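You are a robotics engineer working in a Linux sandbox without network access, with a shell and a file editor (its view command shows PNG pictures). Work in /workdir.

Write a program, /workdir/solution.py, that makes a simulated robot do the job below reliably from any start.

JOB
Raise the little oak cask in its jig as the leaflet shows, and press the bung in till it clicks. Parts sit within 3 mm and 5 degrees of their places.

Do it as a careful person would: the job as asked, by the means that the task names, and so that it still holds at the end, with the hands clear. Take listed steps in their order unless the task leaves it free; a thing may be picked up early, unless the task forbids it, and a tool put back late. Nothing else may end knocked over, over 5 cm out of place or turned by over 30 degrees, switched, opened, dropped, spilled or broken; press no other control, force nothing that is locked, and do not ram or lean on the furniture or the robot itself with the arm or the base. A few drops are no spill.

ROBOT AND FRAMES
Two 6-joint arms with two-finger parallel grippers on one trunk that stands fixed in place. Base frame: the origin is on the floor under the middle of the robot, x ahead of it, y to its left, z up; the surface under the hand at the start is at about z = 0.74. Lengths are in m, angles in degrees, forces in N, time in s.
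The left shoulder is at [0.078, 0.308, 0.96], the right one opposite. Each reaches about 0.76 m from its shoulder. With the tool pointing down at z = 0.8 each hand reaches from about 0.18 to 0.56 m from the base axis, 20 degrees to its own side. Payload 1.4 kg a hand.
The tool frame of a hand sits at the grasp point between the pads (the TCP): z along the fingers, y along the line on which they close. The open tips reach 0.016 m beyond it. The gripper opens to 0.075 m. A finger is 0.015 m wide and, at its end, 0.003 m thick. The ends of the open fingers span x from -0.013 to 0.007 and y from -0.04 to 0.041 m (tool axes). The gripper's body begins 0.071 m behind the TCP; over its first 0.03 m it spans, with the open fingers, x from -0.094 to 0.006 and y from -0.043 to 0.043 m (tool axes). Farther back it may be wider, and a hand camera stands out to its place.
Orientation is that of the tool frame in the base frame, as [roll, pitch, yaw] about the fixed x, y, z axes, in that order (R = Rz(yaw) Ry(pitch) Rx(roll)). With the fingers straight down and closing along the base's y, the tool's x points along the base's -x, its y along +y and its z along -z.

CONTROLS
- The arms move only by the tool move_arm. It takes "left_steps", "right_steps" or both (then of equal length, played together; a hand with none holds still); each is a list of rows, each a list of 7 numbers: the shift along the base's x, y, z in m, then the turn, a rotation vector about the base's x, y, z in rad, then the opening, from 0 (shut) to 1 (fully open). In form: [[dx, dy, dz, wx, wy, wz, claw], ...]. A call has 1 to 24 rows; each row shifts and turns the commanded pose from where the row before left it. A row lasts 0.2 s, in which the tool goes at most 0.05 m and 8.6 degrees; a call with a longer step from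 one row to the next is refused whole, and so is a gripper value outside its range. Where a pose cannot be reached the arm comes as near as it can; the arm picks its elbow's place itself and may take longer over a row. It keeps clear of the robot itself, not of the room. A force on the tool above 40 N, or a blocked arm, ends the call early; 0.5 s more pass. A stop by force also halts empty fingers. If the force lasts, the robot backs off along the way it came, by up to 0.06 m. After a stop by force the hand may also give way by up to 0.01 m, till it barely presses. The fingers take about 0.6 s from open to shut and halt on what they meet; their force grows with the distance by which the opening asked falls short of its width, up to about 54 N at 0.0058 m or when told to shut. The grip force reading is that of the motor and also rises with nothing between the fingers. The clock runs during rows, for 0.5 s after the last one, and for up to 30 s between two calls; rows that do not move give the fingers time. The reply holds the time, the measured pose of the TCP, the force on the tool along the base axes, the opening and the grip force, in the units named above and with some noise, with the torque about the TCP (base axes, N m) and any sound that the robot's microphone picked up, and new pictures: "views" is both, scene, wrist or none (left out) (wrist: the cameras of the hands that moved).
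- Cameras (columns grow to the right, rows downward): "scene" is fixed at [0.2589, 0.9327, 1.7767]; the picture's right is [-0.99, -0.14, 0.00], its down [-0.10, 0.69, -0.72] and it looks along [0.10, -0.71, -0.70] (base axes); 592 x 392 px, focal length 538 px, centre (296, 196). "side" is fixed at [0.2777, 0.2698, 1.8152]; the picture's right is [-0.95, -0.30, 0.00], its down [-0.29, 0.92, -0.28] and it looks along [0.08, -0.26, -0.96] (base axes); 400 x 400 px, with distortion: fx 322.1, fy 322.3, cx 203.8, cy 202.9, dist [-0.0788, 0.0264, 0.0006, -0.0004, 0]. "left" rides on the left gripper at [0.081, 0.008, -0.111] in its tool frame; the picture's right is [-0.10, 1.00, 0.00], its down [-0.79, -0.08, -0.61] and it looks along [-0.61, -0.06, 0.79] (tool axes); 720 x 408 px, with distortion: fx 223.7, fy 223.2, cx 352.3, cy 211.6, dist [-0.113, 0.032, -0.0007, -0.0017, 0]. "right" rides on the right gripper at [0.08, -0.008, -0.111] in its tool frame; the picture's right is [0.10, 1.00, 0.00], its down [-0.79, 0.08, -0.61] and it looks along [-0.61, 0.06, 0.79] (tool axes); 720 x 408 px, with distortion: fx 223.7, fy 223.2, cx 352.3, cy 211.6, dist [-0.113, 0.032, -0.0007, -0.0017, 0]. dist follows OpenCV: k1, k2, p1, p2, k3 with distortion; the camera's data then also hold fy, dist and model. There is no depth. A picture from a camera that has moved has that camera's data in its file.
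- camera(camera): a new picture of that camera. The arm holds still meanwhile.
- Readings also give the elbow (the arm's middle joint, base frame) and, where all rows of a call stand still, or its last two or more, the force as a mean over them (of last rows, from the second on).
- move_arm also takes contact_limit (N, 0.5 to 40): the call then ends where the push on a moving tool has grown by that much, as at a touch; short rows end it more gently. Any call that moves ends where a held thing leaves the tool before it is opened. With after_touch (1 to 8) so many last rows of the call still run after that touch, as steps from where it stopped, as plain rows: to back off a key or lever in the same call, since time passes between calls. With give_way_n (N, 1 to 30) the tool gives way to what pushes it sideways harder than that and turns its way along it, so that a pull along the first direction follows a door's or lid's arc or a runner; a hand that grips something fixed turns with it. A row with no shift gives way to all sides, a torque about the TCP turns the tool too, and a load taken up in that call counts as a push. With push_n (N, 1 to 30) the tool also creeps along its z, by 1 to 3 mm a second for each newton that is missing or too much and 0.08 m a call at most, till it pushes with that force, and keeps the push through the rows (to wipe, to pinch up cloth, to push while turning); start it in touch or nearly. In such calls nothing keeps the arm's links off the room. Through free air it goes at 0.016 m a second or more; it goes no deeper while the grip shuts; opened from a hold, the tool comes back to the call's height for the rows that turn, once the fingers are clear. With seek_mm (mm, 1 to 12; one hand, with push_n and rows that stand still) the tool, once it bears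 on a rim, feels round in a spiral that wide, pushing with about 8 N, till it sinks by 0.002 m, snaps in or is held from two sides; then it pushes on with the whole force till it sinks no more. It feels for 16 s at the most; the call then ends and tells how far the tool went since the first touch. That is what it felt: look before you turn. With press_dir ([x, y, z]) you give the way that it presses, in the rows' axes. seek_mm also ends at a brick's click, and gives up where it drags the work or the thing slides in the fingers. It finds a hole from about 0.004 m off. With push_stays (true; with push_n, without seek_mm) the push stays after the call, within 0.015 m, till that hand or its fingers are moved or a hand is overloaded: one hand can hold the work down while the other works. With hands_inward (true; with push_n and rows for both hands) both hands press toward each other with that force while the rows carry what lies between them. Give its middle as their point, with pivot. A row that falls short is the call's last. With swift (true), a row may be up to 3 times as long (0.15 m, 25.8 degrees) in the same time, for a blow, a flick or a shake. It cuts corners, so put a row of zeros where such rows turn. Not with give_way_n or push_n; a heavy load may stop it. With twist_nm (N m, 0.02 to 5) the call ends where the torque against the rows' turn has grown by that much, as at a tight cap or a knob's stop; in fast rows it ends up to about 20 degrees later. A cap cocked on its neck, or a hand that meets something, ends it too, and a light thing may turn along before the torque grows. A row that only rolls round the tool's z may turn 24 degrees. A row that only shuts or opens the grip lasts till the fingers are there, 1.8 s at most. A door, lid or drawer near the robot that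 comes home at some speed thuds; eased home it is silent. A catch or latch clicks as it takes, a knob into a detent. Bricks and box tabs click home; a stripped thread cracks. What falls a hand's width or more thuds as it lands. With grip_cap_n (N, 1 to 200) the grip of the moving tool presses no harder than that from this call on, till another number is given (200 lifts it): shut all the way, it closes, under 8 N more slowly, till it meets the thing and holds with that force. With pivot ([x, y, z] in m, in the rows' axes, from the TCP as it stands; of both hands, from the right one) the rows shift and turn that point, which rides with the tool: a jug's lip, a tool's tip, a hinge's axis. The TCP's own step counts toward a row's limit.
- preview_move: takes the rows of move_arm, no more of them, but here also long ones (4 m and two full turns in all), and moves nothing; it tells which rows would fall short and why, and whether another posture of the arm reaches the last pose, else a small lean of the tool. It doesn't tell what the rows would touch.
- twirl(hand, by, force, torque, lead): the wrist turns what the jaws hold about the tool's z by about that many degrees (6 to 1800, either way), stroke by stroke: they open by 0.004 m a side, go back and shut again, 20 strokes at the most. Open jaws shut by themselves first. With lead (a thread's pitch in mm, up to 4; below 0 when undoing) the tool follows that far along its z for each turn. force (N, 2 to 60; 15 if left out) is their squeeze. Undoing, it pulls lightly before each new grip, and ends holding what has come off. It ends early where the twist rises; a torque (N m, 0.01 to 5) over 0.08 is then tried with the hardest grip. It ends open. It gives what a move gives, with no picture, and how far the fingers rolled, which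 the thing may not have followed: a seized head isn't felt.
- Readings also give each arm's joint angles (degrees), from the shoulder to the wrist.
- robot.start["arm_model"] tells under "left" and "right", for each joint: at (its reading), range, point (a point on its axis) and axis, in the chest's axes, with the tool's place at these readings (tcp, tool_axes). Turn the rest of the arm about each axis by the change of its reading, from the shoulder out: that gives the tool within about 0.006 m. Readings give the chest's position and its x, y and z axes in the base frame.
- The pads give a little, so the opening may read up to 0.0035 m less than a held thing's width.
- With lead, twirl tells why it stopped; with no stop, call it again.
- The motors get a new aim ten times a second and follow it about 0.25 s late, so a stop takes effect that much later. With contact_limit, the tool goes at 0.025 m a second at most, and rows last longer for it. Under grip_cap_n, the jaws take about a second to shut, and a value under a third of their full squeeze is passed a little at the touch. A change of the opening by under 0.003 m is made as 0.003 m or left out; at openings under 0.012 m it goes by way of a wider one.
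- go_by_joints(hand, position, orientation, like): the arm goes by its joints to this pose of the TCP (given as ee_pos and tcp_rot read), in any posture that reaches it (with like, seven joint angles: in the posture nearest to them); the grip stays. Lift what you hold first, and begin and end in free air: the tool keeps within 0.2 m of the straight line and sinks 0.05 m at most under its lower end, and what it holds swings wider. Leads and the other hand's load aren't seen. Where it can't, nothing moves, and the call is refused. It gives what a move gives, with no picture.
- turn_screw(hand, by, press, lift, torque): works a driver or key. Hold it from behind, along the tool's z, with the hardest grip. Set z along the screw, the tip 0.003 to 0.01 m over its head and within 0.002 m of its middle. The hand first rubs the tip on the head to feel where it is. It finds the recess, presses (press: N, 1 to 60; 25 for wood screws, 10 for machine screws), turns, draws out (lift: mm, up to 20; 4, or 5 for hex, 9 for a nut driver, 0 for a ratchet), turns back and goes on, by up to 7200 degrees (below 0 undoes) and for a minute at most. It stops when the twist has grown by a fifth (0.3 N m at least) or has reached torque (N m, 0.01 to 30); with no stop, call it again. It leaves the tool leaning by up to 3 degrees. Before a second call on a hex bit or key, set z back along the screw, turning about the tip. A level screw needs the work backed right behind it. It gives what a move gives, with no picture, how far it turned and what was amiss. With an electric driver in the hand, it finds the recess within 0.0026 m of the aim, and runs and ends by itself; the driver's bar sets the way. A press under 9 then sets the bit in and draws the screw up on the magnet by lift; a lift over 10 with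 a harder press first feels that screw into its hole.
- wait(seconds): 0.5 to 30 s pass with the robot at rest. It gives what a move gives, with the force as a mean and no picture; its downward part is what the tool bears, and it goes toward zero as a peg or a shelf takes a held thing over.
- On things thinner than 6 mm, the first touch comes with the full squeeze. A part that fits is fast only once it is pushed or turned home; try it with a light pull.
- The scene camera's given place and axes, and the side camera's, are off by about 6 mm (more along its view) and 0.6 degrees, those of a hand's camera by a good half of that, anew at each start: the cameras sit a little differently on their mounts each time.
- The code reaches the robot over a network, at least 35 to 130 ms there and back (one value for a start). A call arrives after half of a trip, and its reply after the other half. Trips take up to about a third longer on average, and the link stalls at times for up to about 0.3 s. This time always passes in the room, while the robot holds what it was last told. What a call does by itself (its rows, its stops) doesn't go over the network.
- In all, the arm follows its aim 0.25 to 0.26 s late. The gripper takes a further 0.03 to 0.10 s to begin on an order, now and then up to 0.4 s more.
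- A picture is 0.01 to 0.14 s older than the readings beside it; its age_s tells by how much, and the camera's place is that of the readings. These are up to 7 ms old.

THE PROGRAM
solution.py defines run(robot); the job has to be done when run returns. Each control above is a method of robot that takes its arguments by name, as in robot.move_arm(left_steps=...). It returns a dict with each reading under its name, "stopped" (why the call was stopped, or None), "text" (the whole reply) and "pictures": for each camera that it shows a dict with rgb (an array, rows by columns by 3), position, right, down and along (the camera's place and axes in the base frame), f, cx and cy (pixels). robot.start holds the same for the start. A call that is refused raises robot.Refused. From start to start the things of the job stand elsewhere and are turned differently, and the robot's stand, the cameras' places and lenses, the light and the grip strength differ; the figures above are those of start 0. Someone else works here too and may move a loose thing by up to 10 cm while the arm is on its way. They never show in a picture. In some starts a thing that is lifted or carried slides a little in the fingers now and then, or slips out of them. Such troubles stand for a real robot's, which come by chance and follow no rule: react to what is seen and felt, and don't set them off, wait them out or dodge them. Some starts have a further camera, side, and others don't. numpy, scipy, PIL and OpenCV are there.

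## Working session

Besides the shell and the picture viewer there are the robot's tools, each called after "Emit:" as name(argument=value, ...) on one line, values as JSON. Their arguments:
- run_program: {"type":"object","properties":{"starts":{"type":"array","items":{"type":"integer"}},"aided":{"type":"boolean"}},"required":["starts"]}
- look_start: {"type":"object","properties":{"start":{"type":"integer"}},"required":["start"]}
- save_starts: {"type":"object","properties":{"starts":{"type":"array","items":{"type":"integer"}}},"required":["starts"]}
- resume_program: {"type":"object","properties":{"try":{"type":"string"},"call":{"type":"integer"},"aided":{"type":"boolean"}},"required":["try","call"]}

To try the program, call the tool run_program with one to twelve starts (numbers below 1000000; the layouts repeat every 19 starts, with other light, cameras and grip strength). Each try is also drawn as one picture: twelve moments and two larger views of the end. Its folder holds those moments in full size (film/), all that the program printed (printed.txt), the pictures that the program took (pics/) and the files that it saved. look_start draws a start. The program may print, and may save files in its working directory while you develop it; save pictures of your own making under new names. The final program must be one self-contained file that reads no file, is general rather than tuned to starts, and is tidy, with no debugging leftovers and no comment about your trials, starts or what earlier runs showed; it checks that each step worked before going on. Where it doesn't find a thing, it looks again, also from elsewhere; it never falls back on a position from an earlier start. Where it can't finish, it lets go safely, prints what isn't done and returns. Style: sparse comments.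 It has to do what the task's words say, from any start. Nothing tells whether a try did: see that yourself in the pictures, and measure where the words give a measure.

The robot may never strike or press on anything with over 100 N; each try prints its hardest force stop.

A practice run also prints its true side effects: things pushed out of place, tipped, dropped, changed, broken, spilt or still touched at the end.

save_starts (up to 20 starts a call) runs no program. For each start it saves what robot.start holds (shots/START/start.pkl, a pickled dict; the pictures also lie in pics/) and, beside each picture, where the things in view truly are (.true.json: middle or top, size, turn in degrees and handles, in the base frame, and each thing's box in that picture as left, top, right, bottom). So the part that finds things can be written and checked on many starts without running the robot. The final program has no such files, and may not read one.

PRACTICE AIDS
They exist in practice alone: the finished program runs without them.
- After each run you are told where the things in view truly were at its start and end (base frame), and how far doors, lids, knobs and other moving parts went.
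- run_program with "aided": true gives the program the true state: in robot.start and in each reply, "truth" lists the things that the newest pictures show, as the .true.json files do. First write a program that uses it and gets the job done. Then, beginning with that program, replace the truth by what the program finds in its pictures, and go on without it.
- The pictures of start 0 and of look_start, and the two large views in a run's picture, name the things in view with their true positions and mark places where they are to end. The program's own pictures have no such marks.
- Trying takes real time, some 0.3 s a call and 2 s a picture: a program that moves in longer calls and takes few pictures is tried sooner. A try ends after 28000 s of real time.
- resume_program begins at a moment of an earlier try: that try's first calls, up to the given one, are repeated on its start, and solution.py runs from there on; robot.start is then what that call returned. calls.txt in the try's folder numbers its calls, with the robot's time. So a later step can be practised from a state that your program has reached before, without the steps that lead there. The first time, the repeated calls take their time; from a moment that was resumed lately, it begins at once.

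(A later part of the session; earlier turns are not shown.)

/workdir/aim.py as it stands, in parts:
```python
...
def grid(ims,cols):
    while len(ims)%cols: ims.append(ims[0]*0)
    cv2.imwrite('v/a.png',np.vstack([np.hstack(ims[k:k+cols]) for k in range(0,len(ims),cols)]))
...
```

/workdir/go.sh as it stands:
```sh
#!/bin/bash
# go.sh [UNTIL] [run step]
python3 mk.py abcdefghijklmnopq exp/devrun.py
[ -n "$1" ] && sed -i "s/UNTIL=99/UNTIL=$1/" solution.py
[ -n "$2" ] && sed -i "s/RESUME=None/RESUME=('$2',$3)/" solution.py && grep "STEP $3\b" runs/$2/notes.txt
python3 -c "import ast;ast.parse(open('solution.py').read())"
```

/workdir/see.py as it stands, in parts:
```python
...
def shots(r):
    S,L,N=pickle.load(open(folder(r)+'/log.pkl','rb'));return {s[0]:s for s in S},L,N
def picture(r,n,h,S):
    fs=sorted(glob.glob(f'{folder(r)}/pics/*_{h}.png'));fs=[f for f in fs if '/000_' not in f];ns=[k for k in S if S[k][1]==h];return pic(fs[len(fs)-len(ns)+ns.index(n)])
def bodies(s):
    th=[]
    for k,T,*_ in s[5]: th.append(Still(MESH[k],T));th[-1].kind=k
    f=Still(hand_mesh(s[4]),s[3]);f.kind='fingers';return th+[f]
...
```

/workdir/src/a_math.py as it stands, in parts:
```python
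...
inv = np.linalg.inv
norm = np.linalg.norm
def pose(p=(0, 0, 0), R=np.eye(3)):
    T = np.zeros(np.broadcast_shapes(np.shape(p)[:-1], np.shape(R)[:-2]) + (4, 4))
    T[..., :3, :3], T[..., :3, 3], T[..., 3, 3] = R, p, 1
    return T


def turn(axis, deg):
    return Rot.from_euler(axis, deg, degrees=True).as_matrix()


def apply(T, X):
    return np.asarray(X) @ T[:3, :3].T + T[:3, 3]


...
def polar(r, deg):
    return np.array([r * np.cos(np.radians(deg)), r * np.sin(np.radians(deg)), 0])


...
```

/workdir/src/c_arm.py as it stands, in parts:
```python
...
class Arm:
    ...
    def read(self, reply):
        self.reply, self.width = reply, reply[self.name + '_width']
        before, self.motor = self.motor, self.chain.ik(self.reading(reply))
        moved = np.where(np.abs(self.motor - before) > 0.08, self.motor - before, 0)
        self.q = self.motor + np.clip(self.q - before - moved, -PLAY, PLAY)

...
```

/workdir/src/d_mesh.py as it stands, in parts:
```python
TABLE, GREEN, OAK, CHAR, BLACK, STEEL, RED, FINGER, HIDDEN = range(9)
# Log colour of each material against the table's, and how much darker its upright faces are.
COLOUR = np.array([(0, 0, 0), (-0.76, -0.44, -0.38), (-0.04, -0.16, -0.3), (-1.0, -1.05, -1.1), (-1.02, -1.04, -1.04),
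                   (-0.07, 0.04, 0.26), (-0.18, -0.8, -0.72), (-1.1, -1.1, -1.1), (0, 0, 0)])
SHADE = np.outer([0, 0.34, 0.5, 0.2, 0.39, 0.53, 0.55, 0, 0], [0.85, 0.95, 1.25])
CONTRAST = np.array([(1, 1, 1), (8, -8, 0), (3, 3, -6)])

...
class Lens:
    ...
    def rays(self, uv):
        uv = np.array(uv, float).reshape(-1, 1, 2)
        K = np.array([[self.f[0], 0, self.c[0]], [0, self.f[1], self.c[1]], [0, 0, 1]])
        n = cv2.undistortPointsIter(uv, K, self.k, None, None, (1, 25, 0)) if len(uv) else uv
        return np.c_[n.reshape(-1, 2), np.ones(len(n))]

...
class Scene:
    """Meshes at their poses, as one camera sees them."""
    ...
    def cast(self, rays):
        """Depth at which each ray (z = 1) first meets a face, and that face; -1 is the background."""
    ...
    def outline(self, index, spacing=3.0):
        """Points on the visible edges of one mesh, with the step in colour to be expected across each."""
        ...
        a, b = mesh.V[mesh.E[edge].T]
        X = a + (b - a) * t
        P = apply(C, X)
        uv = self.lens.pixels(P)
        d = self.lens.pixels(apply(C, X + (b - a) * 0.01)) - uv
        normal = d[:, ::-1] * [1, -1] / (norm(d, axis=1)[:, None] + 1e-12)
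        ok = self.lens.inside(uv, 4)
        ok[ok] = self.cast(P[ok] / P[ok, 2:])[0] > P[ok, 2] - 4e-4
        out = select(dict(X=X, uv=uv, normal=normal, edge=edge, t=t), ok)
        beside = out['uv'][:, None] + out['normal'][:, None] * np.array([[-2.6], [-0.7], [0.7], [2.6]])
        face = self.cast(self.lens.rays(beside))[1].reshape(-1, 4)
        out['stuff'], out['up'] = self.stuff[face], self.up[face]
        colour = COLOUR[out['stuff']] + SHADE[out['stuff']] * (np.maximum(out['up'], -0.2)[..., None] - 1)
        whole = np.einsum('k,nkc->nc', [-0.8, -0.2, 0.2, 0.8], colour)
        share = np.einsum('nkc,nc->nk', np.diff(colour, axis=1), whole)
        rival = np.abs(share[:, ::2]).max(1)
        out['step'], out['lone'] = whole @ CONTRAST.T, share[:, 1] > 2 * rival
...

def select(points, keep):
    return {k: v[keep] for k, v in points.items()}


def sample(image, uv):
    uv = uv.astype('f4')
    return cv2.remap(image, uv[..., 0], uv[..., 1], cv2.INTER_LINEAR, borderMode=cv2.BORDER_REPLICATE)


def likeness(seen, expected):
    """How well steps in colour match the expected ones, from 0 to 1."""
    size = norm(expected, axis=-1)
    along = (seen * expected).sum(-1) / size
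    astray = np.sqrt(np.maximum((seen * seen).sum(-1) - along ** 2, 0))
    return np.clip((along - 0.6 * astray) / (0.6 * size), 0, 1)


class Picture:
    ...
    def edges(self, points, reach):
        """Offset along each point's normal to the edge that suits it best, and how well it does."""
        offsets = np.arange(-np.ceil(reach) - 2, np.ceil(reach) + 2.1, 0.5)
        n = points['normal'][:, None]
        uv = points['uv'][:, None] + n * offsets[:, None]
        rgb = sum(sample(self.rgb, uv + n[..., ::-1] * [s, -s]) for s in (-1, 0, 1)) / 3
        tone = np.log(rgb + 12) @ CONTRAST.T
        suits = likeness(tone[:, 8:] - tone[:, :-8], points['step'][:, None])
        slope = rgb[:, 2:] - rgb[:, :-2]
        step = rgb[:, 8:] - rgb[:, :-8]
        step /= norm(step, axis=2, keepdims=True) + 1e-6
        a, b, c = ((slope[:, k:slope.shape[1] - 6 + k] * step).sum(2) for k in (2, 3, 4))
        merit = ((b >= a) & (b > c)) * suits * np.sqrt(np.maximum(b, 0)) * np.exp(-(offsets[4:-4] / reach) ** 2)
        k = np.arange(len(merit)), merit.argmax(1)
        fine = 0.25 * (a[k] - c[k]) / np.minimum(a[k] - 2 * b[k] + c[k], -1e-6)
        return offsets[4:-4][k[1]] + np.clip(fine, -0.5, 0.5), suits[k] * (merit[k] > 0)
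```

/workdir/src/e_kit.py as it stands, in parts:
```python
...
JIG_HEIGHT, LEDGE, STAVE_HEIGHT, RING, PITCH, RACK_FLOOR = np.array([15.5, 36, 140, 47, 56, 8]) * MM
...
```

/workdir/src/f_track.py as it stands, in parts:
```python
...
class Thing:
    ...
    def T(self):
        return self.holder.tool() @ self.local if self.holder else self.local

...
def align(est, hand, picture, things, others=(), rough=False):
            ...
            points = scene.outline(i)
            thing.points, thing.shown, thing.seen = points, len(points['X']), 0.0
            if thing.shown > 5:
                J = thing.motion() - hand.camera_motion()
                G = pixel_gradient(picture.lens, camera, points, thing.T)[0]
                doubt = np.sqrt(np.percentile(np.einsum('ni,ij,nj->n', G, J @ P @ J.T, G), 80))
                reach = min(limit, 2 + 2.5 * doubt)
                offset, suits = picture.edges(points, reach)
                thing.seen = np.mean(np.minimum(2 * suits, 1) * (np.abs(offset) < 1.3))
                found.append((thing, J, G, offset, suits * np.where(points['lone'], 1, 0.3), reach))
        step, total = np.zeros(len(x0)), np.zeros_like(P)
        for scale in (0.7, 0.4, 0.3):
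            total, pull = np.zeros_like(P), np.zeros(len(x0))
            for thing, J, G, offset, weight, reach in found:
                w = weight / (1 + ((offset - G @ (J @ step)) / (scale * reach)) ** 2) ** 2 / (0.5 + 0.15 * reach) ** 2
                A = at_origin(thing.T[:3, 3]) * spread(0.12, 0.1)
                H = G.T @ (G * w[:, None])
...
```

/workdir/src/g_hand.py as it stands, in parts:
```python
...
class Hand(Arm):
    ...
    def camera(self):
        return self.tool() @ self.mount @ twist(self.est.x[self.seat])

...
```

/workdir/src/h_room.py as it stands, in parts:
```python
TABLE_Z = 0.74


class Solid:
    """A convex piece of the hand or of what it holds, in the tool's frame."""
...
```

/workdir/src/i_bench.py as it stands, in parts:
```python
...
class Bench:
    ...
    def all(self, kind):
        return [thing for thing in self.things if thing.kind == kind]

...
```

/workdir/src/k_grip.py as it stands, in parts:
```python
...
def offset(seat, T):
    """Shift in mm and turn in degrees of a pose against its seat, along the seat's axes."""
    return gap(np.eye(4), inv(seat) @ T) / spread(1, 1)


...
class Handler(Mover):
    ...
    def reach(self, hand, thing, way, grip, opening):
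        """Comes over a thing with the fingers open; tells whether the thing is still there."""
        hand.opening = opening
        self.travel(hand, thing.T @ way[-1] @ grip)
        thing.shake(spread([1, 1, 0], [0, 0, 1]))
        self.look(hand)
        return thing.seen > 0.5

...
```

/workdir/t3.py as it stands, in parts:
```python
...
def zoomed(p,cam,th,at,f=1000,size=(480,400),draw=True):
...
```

View /workdir/v/b.png

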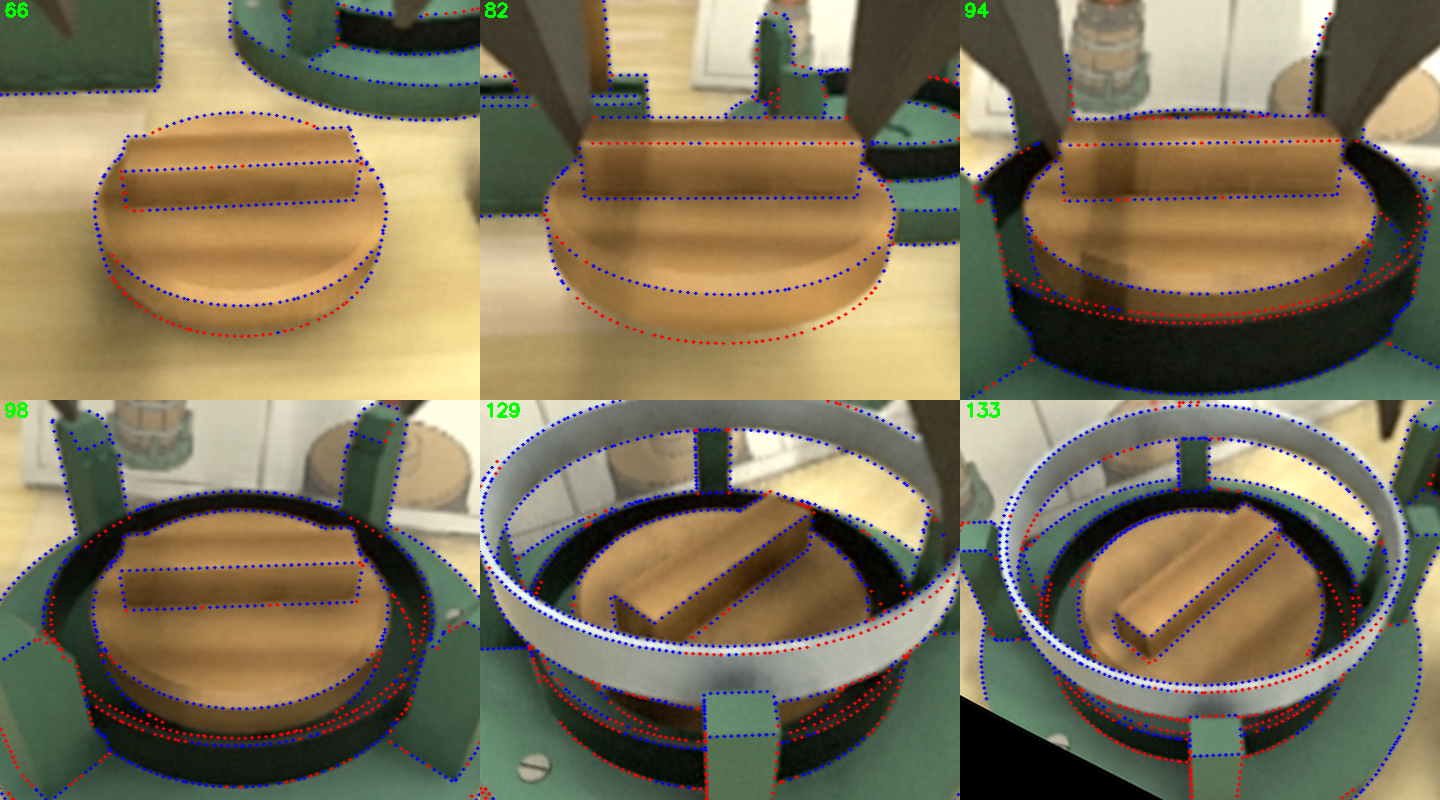

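View /workdir/v/a.png

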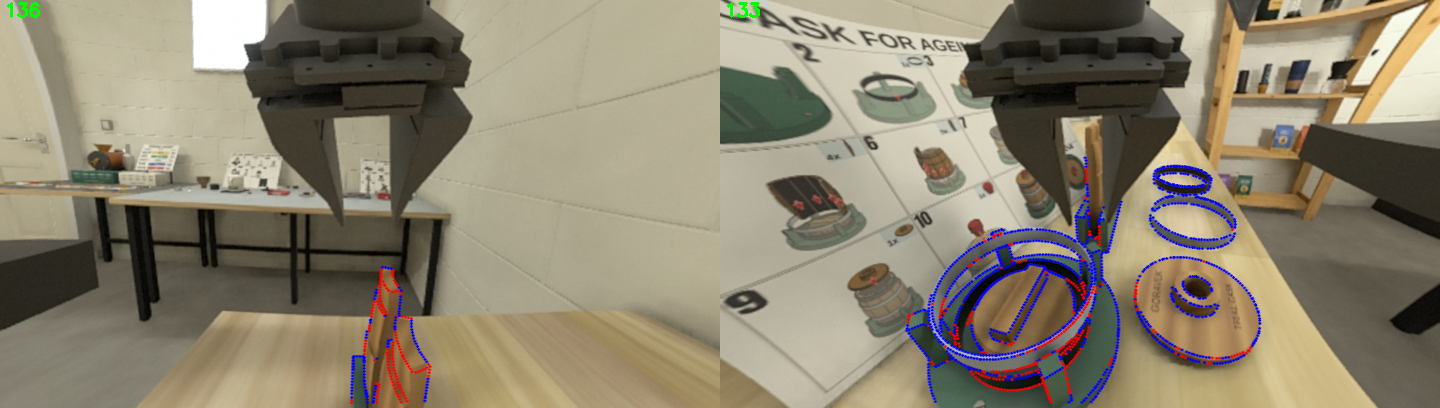

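```bash
cd /workdir && export OMP_NUM_THREADS=1 && cat > t8.py <<'E'
from see import *
S,L,N=shots('013');ims=[]
for n,kind,f in (74,'bottom',1000),(85,'bottom',1000),(90,'bottom',1000),(98,'bottom',1300):
  n=max(k for k in S if k<=n);s=S[n];p=picture('013',n,s[1],S);th=bodies(s);T=min((t[1] for t in s[5] if t[0].startswith(kind)),key=lambda T:norm((T-s[3])[:3,3]))
  ims.append(zoomed(p,s[2],th,T[:3,3]+(0,0,.014),f,size=(720,480),draw=False))
grid(ims,2)
E
python3 t8.py; cp v/a.png v/b.png; python3 see.py 013 136 tool:0,0,50 600 1
```

```text
(no output)
```

View /workdir/v/b.png

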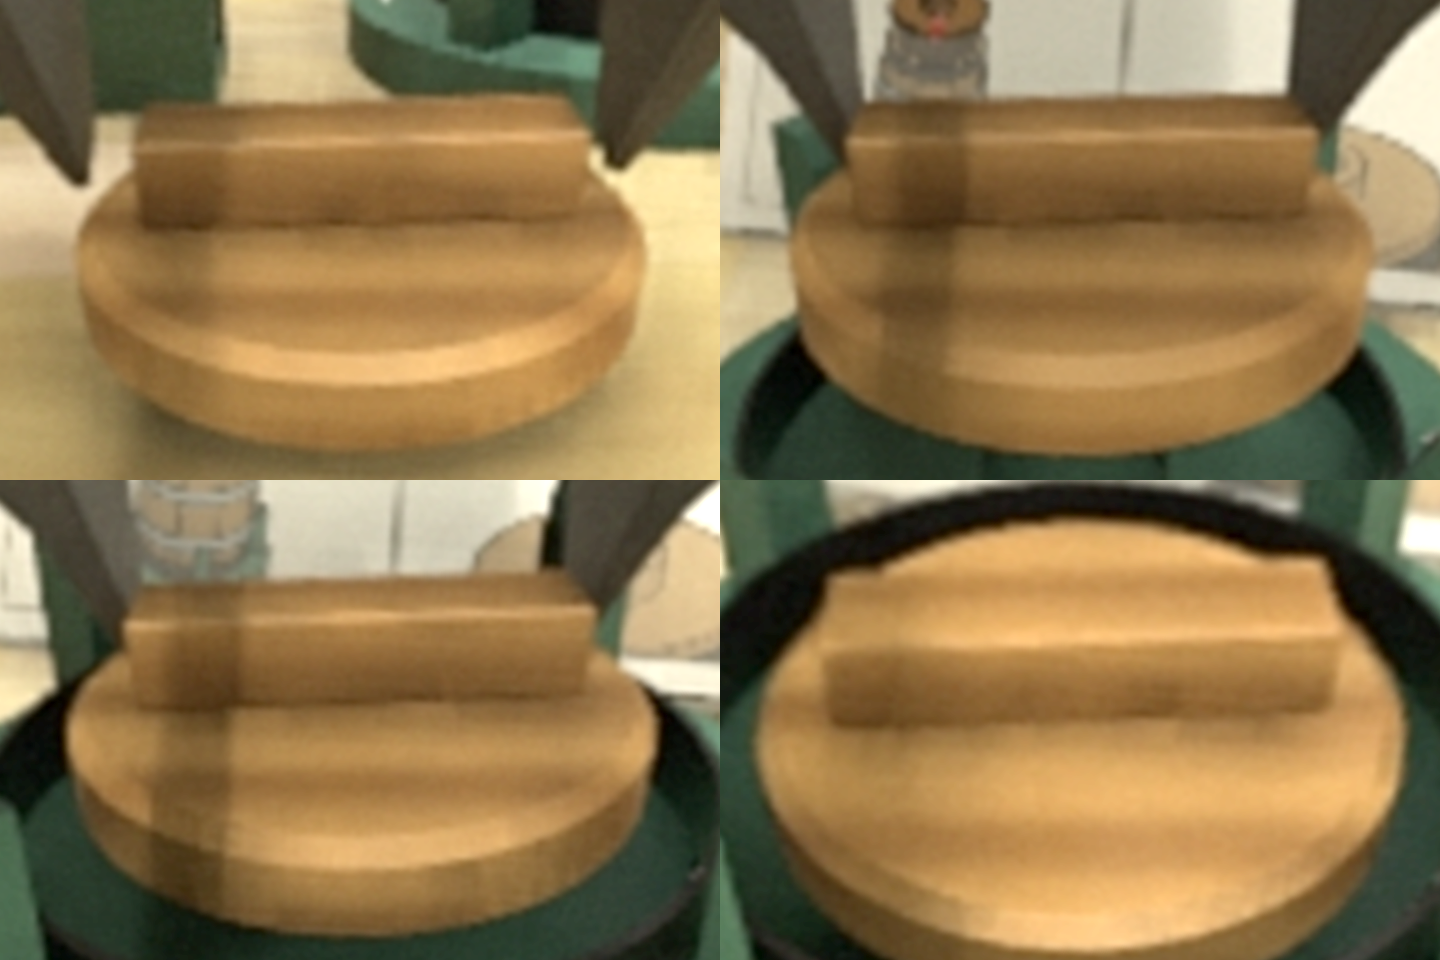

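```bash
cd /workdir && export OMP_NUM_THREADS=1 && cat > t8.py <<'E'
from see import *
S,L,N=shots('013');s=S[136];p=picture('013',136,s[1],S);th=bodies(s);T=max((t[1] for t in s[5] if t[0]=='stave'),key=lambda T:T[1,3])
grid([zoomed(p,s[2],th,T[:3,3]+(0,0,.08),900,size=(500,800),draw=d) for d in(0,1)],2);print([(t[0],round(t[2],2),t[3]) for t in s[5] if t[3]>5])
E
python3 t8.py
```

```text
[('long rack', np.float64(0.93), 29), ('stave', np.float64(0.37), 125), ('stave', np.float64(0.4), 103)]
```

View /workdir/v/a.png

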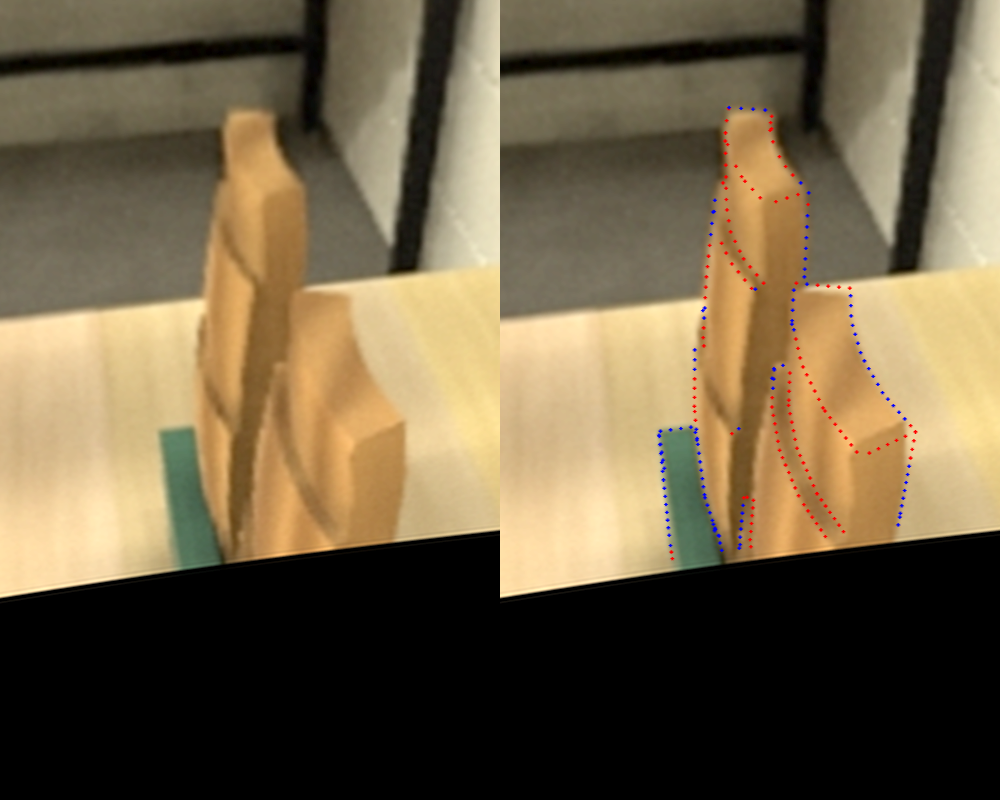

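```bash
cd /workdir && export OMP_NUM_THREADS=1 && cat > t8.py <<'E'
from see import *
np.set_printoptions(precision=1)
S,L,N=shots('013');s=S[136];p=picture('013',136,s[1],S);th=bodies(s);i=max((i for i,t in enumerate(s[5]) if t[0]=='stave'),key=lambda i:s[5][i][1][1,3])
pc=Picture(p);sc=Scene(pc.lens,s[2],[(t.mesh,t.T) for t in th]);o=sc.outline(i);d,su=pc.edges(o,2)
seen=sample(pc.tone,(o['uv']+2*o['normal'])[None])[0]-sample(pc.tone,(o['uv']-2*o['normal'])[None])[0]
for k in np.argsort(-o['X'][:,2])[:70:2]: print(o['X'][k]*1e3,o['stuff'][k],o['up'][k],o['step'][k],seen[k],'%.1f %.2f'%(d[k],su[k]),o['lone'][k])
E
python3 t8.py
```

```text
[ -4.5  -2.8 140. ] [0 0 2 2] [1. 1. 1. 1.] [-0.5  1.   1.2] [3.3 0.4 0.1] -1.5 0.00 True
[ -4.8   6.  140. ] [0 0 2 2] [1. 1. 1. 1.] [-0.5  1.   1.2] [2.9 0.7 0.8] -1.5 0.00 True
[ -6.1  11.8 140. ] [0 0 2 2] [1. 1. 1. 1.] [-0.5  1.   1.2] [1.2 1.4 2.1] 0.0 0.88 True
[ -2.8  15.9 140. ] [2 2 2 2] [0. 0. 1. 1.] [ 1.5 -0.4 -1. ] [ 0.3 -0.2 -0.1] -2.5 0.00 True
[  2.1 -12.1 140. ] [0 0 2 2] [1. 1. 1. 1.] [-0.5  1.   1.2] [1.5 1.2 1.6] 0.2 0.15 True
[ -4.9  -7.  140. ] [0 0 2 2] [1. 1. 1. 1.] [-0.5  1.   1.2] [2.5 0.7 0.6] -1.5 0.00 True
[ -3.5 -15.7 140. ] [2 2 0 0] [1. 1. 1. 1.] [ 0.5 -1.  -1.2] [-1.1 -1.3 -1.6] -0.4 0.64 True
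[ -1.4 -16.4 140. ] [2 2 0 0] [1. 1. 1. 1.] [ 0.5 -1.  -1.2] [-1.3 -1.2 -1.4] -0.7 0.32 True
[  3.1   7.9 140. ] [2 2 2 2] [0. 0. 1. 1.] [ 1.5 -0.4 -1. ] [ 0.3 -0.1 -0.1] -2.5 0.00 True
[  3.5  -3.3 140. ] [0 0 2 2] [1. 1. 1. 1.] [-0.5  1.   1.2] [2.3 0.7 0.7] -1.5 0.00 True
[  2.1  12.2 140. ] [2 2 2 2] [0. 0. 1. 1.] [ 1.5 -0.4 -1. ] [ 0.  -0.1 -0.1] -2.5 0.00 True
[  0.9 -16.8 140. ] [0 0 2 2] [1. 1. 1. 1.] [-0.5  1.   1.2] [0.8 0.8 1. ] 0.3 0.26 True
[ -6.8 -14.5 138.9] [0 0 2 2] [1. 1. 1. 1.] [-0.5  1.   1.2] [2.2 0.9 0.7] -1.5 0.00 True
[ -6.8  14.5 137.5] [0 0 2 2] [1. 1. 0. 0.] [-2.   1.4  2.2] [0.6 1.9 2.3] 0.9 0.27 True
[  3.   -8.7 135.4] [2 2 0 0] [1. 0. 1. 1.] [ 0.8 -1.  -1.4] [-2.9 -1.2 -1.1] -1.5 0.00 False
[ -6.8  14.5 133.1] [0 0 2 2] [1. 1. 0. 0.] [-2.   1.4  2.2] [0.3 1.8 2.7] 0.3 0.46 True
[ -6.8  14.5 130.9] [0 0 2 2] [1. 1. 0. 0.] [-2.   1.4  2.2] [0.2 1.8 2.6] -0.1 0.55 True
[ -6.8  14.5 128.8] [0 0 2 2] [1. 1. 0. 0.] [-2.   1.4  2.2] [0.2 1.8 2.5] -0.2 0.57 True
[ -6.8  14.5 126.6] [0 0 2 2] [1. 1. 0. 0.] [-2.   1.4  2.2] [0.2 1.9 2.4] -0.4 0.55 True
[ -6.8  14.5 124.4] [0 0 2 2] [1. 1. 0. 0.] [-2.   1.4  2.2] [-0.   1.8  2.7] -0.2 0.68 True
[  1.   16.5 124. ] [2 2 2 2] [1. 1. 0. 0.] [-1.5  0.4  1. ] [ 0.2  0.1 -0.4] 2.0 0.12 True
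[  2.3  11.4 124. ] [2 2 2 2] [1. 1. 0. 0.] [-1.5  0.4  1. ] [ 0.5 -0.2 -0.5] -2.5 0.00 True
[  3.3   6.3 124. ] [2 2 2 2] [1. 1. 0. 0.] [-1.5  0.4  1. ] [ 0.8 -0.3 -0.5] -2.5 0.00 True
[  3.8  -0.2 124. ] [2 2 2 2] [1. 1. 0. 0.] [-1.5  0.4  1. ] [ 0.5 -0.1 -0.3] -2.4 0.00 True
[  2.2 -17.7 124. ] [2 2 0 0] [1. 1. 1. 1.] [ 0.5 -1.  -1.2] [-1.3  0.1  0.4] -1.5 0.00 True
[  4.7  12.4 124. ] [2 2 2 2] [0.1 0.1 1.  1. ] [ 1.3 -0.4 -0.9] [-0.9  0.   0.1] -1.5 0.00 True
[  4.9 -11.6 124. ] [0 0 2 2] [1. 1. 1. 1.] [-0.5  1.   1.2] [1.1 1.5 2. ] 0.1 0.94 True
[  5.3   9.8 124. ] [2 2 2 2] [0.1 0.1 1.  1. ] [ 1.3 -0.4 -0.9] [-0.8 -0.   0.2] -2.3 0.00 True
[  5.8   6.3 124. ] [2 2 2 2] [0.1 0.1 1.  1. ] [ 1.3 -0.4 -0.9] [-0.8  0.   0.2] -2.5 0.00 True
[  5.6  -9.2 122.9] [2 2 0 0] [1. 1. 1. 1.] [ 0.5 -1.  -1.2] [-0.8 -1.3 -2. ] -0.2 1.00 True
[  5.9  -9.2 120.3] [2 2 0 0] [1.  0.1 1.  1. ] [ 0.8 -1.  -1.4] [-0.6 -1.4 -2.1] 0.3 0.80 False
[  6.5  -9.3 115.2] [2 2 0 0] [0.1 0.1 1.  1. ] [ 1.8 -1.3 -2.1] [-0.8 -1.4 -2. ] 0.5 0.03 True
[  7.1  -9.4 110.1] [2 2 0 0] [0.1 0.1 1.  1. ] [ 1.8 -1.3 -2.1] [-0.8 -1.5 -2.2] 0.7 0.05 True
[  7.6  -9.5 104.9] [2 2 0 0] [0.1 0.1 1.  1. ] [ 1.8 -1.3 -2.1] [-0.8 -1.5 -2.1] -1.9 0.62 True
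[ 8.  -9.6 99.5] [2 2 0 0] [0.1 0.1 1.  1. ] [ 1.9 -1.3 -2.1] [ 1.4 -1.4 -1.7] -0.8 1.00 True
```

```bash
cd /workdir && export OMP_NUM_THREADS=1 && python3 - <<'E'
def sub(f,a,b):
    s=open(f).read();assert s.count(a)==1,(f,a,s.count(a));open(f,'w').write(s.replace(a,b))
sub('src/d_mesh.py','''CONTRAST = np''','''BACKDROPS = np.array([(0, 0, 0), (0, 0, 0), (0.1, 0.2, 0.4), (-0.85, -0.8, -0.6), (-0.85, -0.8, -0.6)])
CONTRAST = np''')
sub('src/d_mesh.py','''TABLE, GREEN,''','''TABLE_Z = 0.74
TABLE, GREEN,''')
sub('src/h_room.py','''TABLE_Z = 0.74


''','')
s=open('src/d_mesh.py').read()
i,j=s.index("        out = select(dict(X=X"),s.index('def select(')
s=s[:i]+'''        rise = apply(self.camera, P)[:, 2] - self.camera[2, 3]
        high = self.camera[2, 3] + rise - TABLE_Z > -0.07 * rise / norm(P, axis=1)
        out = select(dict(X=X, uv=uv, normal=normal, high=high, edge=edge, t=t), ok)
        beside = out['uv'][:, None] + out['normal'][:, None] * np.array([[-2.6], [-0.7], [0.7], [2.6]])
        face = self.cast(self.lens.rays(beside))[1].reshape(-1, 4)
        stuff = self.stuff[face]
        shade = SHADE[stuff] * (np.maximum(self.up[face], -0.2)[..., None] - 1)
        backdrop = ((stuff == TABLE) & out['high'][:, None])[..., None]
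        colours = np.array([COLOUR[stuff] + shade * dim + backdrop * behind
                            for dim, behind in zip((1, 0.2, 0.6, 1, 0.2), BACKDROPS)])
        steps = np.einsum('k,vnkc->nvc', [-0.8, -0.2, 0.2, 0.8], colours)
        share = np.einsum('nkc,nc->nk', np.diff(colours[0], axis=1), steps[:, 0])
        rival = np.abs(share[:, ::2]).max(1)
        steps = steps @ CONTRAST.T
        out['step'], out['lone'], out['border'] = steps[:, 0], share[:, 1] > 2 * rival, stuff[:, 1] != stuff[:, 2]
        out['steps'] = np.where(norm(steps, axis=2, keepdims=True) > 0.7, steps, steps[:, :1])
        clear = (share[:, 1] > 0.8 * rival) & (norm(out['step'], axis=1) > 0.7)
        return select(out, clear & (stuff != HIDDEN).all(1))


'''+s[j:]
s=s.replace("suits = likeness(tone[:, 8:] - tone[:, :-8], points['step'][:, None])","suits = likeness((tone[:, 8:] - tone[:, :-8])[:, None], points['steps'][:, :, None]).max(1)")
open('src/d_mesh.py','w').write(s)
sub('src/f_track.py',"thing.seen = np.mean(np.minimum(2 * suits, 1) * (np.abs(offset) < 1.3))","thing.seen = np.average(np.minimum(2 * suits, 1) * (np.abs(offset) < 1.3), weights=points['border'] + 0.1)")
sub('src/k_grip.py','return thing.seen > 0.5','return thing.seen > 0.3')
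E
python3 see.py 013 136,133 - 0 2; ./go.sh 7 013_start3 4
```

```text
133 STEP 4 (20,) 36
```

Emit:
resume_program(try="013_start3", call=133, aided=true)

```text
start 3: the program ran to its end; ended at 391 s after 53 calls; force stops 0; side effects: stave is still touched; picture: runs/014_start3/film.png
truly, at the start (base frame, m): small hoop middle [0.41, 0.145, 0.748], turned -92.0 degrees; large hoop middle [0.382, -0.25, 0.747], turned -89.0 degrees; large hoop middle [0.421, 0.335, 0.747], turned -93.0 degrees; small hoop middle [0.382, -0.393, 0.748], turned -103.0 degrees; cask bottom middle [0.402, 0.03, 0.757], turned -89.0 degrees; oak stave middle [0.508, 0.092, 0.818], turned -90.0 degrees; oak stave middle [0.508, 0.148, 0.818], turned -90.0 degrees; oak stave middle [0.508, 0.204, 0.818], turned -90.0 degrees; oak stave middle [0.508, 0.26, 0.818], turned -90.0 degrees; oak stave middle [0.508, 0.316, 0.818], turned -90.0 degrees; oak stave middle [0.508, -0.192, 0.818], turned -90.0 degrees; oak stave middle [0.508, -0.248, 0.818], turned -90.0 degrees; oak stave middle [0.508, -0.304, 0.818], turned -90.0 degrees; oak stave middle [0.508, -0.36, 0.818], turned -90.0 degrees; cask head middle [0.401, -0.101, 0.754], turned -94.0 degrees; bung middle [0.591, -0.471, 0.754], turned -57.0 degrees
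truly, at the end (base frame, m): small hoop middle [0.541, -0.05, 0.764], turned -133.0 degrees; large hoop middle [0.382, -0.25, 0.747], turned -89.0 degrees; large hoop middle [0.542, -0.05, 0.799], turned -162.0 degrees; small hoop middle [0.382, -0.393, 0.748], turned -103.0 degrees; cask bottom middle [0.539, -0.052, 0.772], turned -88.0 degrees; oak stave middle [0.508, 0.092, 0.818], turned -90.0 degrees; oak stave middle [0.508, 0.148, 0.818], turned -90.0 degrees; oak stave middle [0.508, 0.204, 0.818], turned -90.0 degrees; oak stave middle [0.508, 0.26, 0.818], turned -90.0 degrees; oak stave middle [0.581, -0.028, 0.838], turned 110.0 degrees; oak stave middle [0.508, -0.192, 0.818], turned -90.0 degrees; oak stave middle [0.508, -0.248, 0.818], turned -90.0 degrees; oak stave middle [0.508, -0.304, 0.818], turned -90.0 degrees; oak stave middle [0.508, -0.36, 0.818], turned -90.0 degrees; cask head middle [0.401, -0.101, 0.754], turned -94.0 degrees; bung middle [0.591, -0.471, 0.754], turned -57.0 degrees
4 Failed('stuck')
```

```bash
cd /workdir && cat runs/014*/notes.txt; head -3 runs/013*/calls.txt; tail -n 2 runs/013*/calls.txt
```

```text
133 STEP 4 (20,) 1
133 plan 1.621 left stave [0.5 0.3 0.7] lean 44 [-0.9  0.   0.   0.   2.   0. ]
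149 grip stave [-0.5 -0.   0.1  0.   0.1 -0. ] 0.0087
151 held stave 0.8594 87 0.0087 [ -1.1   4.1 143.5 101.3 102.1 -42.4]
151 way [0.2] [ 0.   0.   0.5 -2.   0.   0. ] [ 0.  0. 20. -4.  0.  0.] [ -1.   0.  62. -10.   0.   0.]
155 held stave 0.9064 155 0.0084 [ -1.1   3.6 145.5 104.6 104.3 -36.2]
184 hover [-0.2  0.8  0.  -0.2  0.3 -0.7]
186 dipped [-1.   2.3 -7.   0.4  0.8 -0.7]
186 FAIL Failed('stuck') [('stand', 1353)]
1 3.2 s move_arm
2 7.4 s move_arm
3 8.3 s move_arm
135 306.2 s move_arm
136 306.9 s move_arm
```

```bash
cd /workdir && export OMP_NUM_THREADS=1 && python3 see.py 014 151,155,157 held:70 350 && cp v/a.png v/b.png && cat > t8.py <<'E'
from see import *
S,L,N=shots('014');ims=[]
for d in 0,1:
 for n in 157,184,186:
  n=max(k for k in S if k<=n);s=S[n];p=picture('014',n,s[1],S);th=bodies(s);T=next(t[1] for t in s[5] if t[4])
  ims.append(zoomed(p,s[2],th,T[:3,3]+(0,0,.01),1100,size=(480,420),draw=d))
grid(ims,3)
E
python3 t8.py
```

```text
(no output)
```

View /workdir/v/b.png

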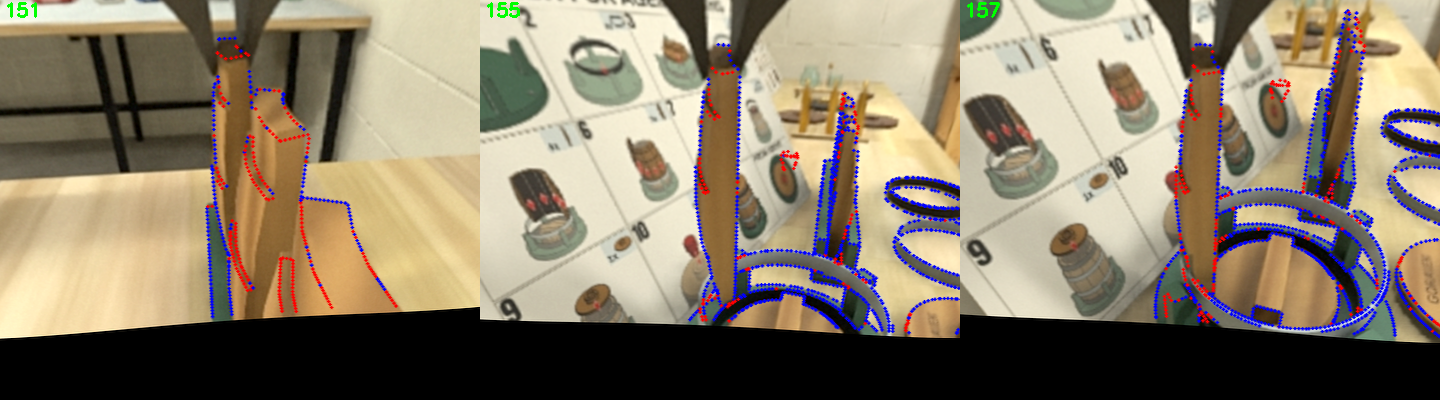

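View /workdir/v/a.png

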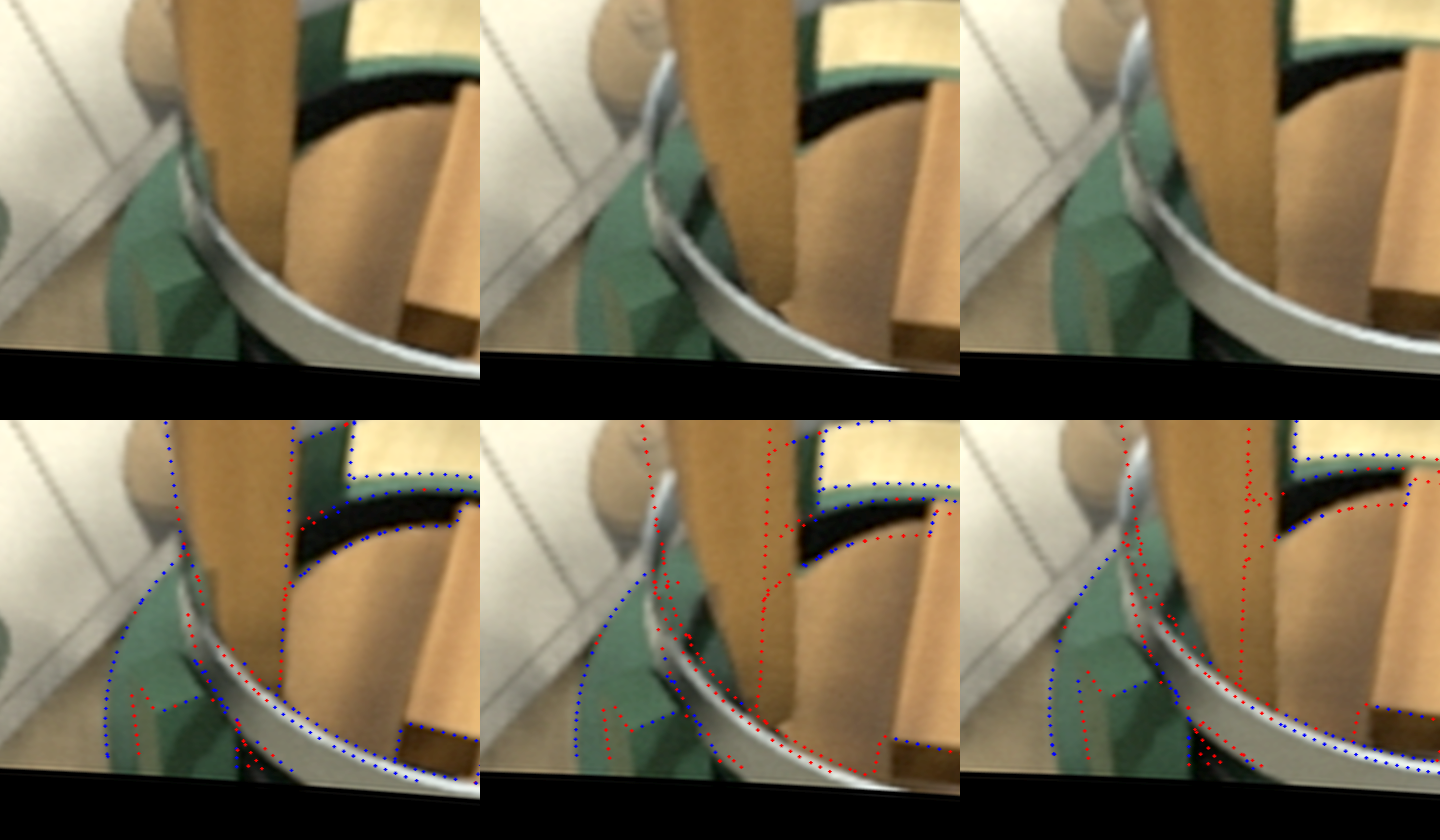

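```bash
cd /workdir && export OMP_NUM_THREADS=1 && cat > t8.py <<'E'
from see import *
np.set_printoptions(precision=1)
S,L,N=shots('014');ims=[]
for n,s in S.items():
    if n>150:
        jig=next(t[1] for t in s[5] if t[0]=='jig');t=next(t for t in s[5] if t[4]);seat=jig@pose(polar(RING,20),turn('z',20));print(n,offset(seat,t[1]),round(t[2],2),t[3],offset(np.eye(4),inv(t[1])@s[3]),[(x[0][:5],round(float(x[2]),2)) for x in s[5] if norm((x[1]-jig)[:2,3])<.01])
        if n>155:
            p=picture('014',n,s[1],S);ims.append(zoomed(p,s[2],bodies(s),t[1][:3,3]+(0,0,.06),700,size=(240,640)))
for k,(a,r) in enumerate(L):
    if k+134>154: print(k+134,np.array(r['left_joint angles'])[[0,1,3,4,5,6]],r['left_width'],r['left_ft_force'],[ (t['centre'],t['tilt']) for t in r.get('truth',[]) if 'stave' in t['name'] and t['centre'][0]>.52])
grid(ims,6)
E
python3 t8.py
```

```text
151 [ 48.7 343.   -2.9  -5.9   3.9 160.6] 0.86 87 [ -1.1   4.1 143.5 101.3 102.1 -42.4] [('jig', 0.0), ('botto', 0.0), ('small', 0.0), ('large', 0.0)]
155 [ -3.   -4.2  61.8 -14.    1.6   0.4] 0.91 155 [ -1.1   3.6 145.5 104.6 104.3 -36.2] [('jig', 0.96), ('botto', 1.0), ('small', 0.91), ('large', 0.84)]
157 [ 1.   4.5 20.8 -3.5  0.1  0.4] 0.66 145 [ -1.    3.4 145.5 104.6 104.3 -36.2] [('jig', 0.93), ('botto', 0.99), ('small', 0.77), ('large', 0.87)]
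164 [-0.6  0.1 20.4 -4.1  0.5 -0. ] 0.59 146 [ -1.    3.3 145.5 104.5 104.3 -36.1] [('jig', 0.88), ('botto', 0.93), ('small', 0.8), ('large', 0.67)]
171 [ 0.3  2.2 12.8 -3.5  0.6 -0. ] 0.19 141 [ -1.    3.4 145.5 104.5 104.3 -36.2] [('jig', 0.89), ('botto', 0.28), ('small', 0.48), ('large', 0.71)]
178 [-0.7 -0.7 19.2 -4.2  0.6 -0.2] 0.24 142 [ -1.    3.4 145.5 104.5 104.3 -36.2] [('jig', 0.88), ('botto', 0.27), ('small', 0.62), ('large', 0.59)]
186 [-1.5  1.8 12.8 -3.6  0.8 -0.7] 0.22 135 [ -0.9   3.5 145.6 104.5 104.1 -36.1] [('jig', 0.78), ('botto', 0.27), ('small', 0.51), ('large', 0.68)]
155 [ 22.8  47.6  53.5  36.1  53.8 -31.6] 0.0084 [-6.6, 1.6, -1.3] [([0.583, -0.024, 0.886], 15)]
156 [ 26.8  64.9  23.9  56.2  62.7 -34.4] 0.0084 [-5.2, 2.4, -1.1] [([0.586, -0.027, 0.847], 4)]
157 [ 26.8  64.9  23.9  56.3  62.7 -34.4] 0.0084 [-5.3, 2.1, -0.8] [([0.586, -0.027, 0.847], 4)]
158 [ 26.6  66.3  19.5  57.8  61.9 -34.4] 0.0084 [-3.0, 1.5, -0.5] [([0.588, -0.032, 0.857], 5)]
159 [ 26.5  67.6  18.7  58.6  61.9 -34. ] 0.0084 [-2.1, 1.3, -0.7] [([0.585, -0.031, 0.846], 5)]
160 [ 26.5  67.5  18.9  58.1  61.9 -34.4] 0.0084 [-0.5, -0.1, -1.2] [([0.587, -0.031, 0.847], 5)]
161 [ 26.5  68.6  16.8  59.3  61.9 -33.5] 0.0084 [-1.0, 0.7, -0.2] [([0.585, -0.031, 0.846], 5)]
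162 [ 26.5  69.3  15.3  60.1  61.9 -34.4] 0.0084 [-0.5, 0.2, -0.2] [([0.586, -0.031, 0.846], 5)]
163 [ 26.5  68.1  17.7  58.9  61.8 -34.2] 0.0084 [-2.2, 1.4, -0.2] [([0.586, -0.031, 0.846], 5)]
164 [ 26.5  68.1  17.7  58.9  61.8 -34.2] 0.0084 [-1.4, 1.5, -1.2] [([0.586, -0.031, 0.846], 5)]
165 [ 26.6  68.4  17.1  59.2  61.8 -34.4] 0.0084 [-1.6, 0.5, -0.3] [([0.586, -0.031, 0.846], 5)]
166 [ 26.6  68.1  17.7  58.9  61.8 -35. ] 0.0084 [-1.4, 1.2, -0.9] [([0.587, -0.031, 0.846], 5)]
167 [ 26.6  68.   18.1  58.7  62.3 -34.9] 0.0084 [-1.8, 0.8, -0.5] [([0.588, -0.029, 0.845], 4)]
168 [ 26.5  67.9  20.7  57.4  61.9 -35. ] 0.0084 [3.3, -2.2, -1.6] [([0.585, -0.029, 0.832], 4)]
169 [ 26.6  66.6  18.9  57.6  61.5 -35. ] 0.0084 [-1.0, 0.6, 0.4] [([0.588, -0.032, 0.857], 5)]
170 [ 26.6  68.3  18.7  58.3  62.2 -34.5] 0.0084 [-0.9, -0.6, -0.7] [([0.583, -0.028, 0.838], 4)]
171 [ 26.6  68.3  18.7  58.3  62.2 -34.5] 0.0084 [0.3, 0.8, -0.4] [([0.583, -0.028, 0.838], 4)]
172 [ 26.5  67.1  18.2  58.6  60.7 -35.1] 0.0084 [-2.4, 0.7, -0.4] [([0.583, -0.033, 0.855], 5)]
173 [ 26.5  69.1  16.9  59.2  61.5 -35.1] 0.0084 [-0.8, 1.3, -1.1] [([0.583, -0.029, 0.839], 4)]
174 [ 26.4  65.7  18.8  58.5  61.5 -34.3] 0.0084 [-0.7, -0.1, 1.0] [([0.584, -0.031, 0.866], 5)]
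175 [ 26.4  67.5  19.8  58.3  61.5 -35. ] 0.0084 [0.3, 0.1, -0.5] [([0.58, -0.028, 0.84], 4)]
176 [ 26.4  66.6  19.1  58.   61.1 -35. ] 0.0084 [-3.0, 1.8, 0.4] [([0.584, -0.032, 0.855], 4)]
177 [ 26.4  67.6  19.   58.1  61.5 -34.4] 0.0084 [-2.3, 2.2, -0.2] [([0.583, -0.03, 0.844], 4)]
178 [ 26.4  67.6  19.   58.1  61.5 -34.4] 0.0084 [-2.1, 1.6, -0.4] [([0.583, -0.03, 0.844], 4)]
179 [ 26.4  67.5  19.2  58.   61.5 -35. ] 0.0084 [1.4, 0.0, 0.1] [([0.583, -0.029, 0.844], 4)]
180 [ 26.4  67.5  19.2  58.   61.5 -35. ] 0.0084 [0.4, 0.8, -1.5] [([0.583, -0.029, 0.844], 4)]
181 [ 26.5  67.4  19.1  58.   61.5 -35. ] 0.0084 [-0.1, 0.2, -0.9] [([0.584, -0.029, 0.845], 4)]
182 [ 26.5  68.2  17.   59.1  61.5 -34.8] 0.0084 [-1.1, 0.2, -0.1] [([0.584, -0.03, 0.848], 4)]
183 [ 26.4  68.9  16.1  59.7  61.5 -34.4] 0.0084 [0.1, 0.1, -0.8] [([0.583, -0.03, 0.846], 4)]
184 [ 26.4  68.7  16.4  59.8  61.5 -35.2] 0.0084 [-1.7, 0.6, -0.7] [([0.583, -0.029, 0.846], 4)]
185 [ 26.4  68.6  18.3  58.7  61.5 -35.2] 0.0084 [-3.4, 2.5, 1.2] [([0.581, -0.028, 0.838], 4)]
186 [ 26.4  68.6  18.3  58.7  61.5 -35.2] 0.0084 [-3.4, 1.8, 1.3] [([0.581, -0.028, 0.838], 4)]
```

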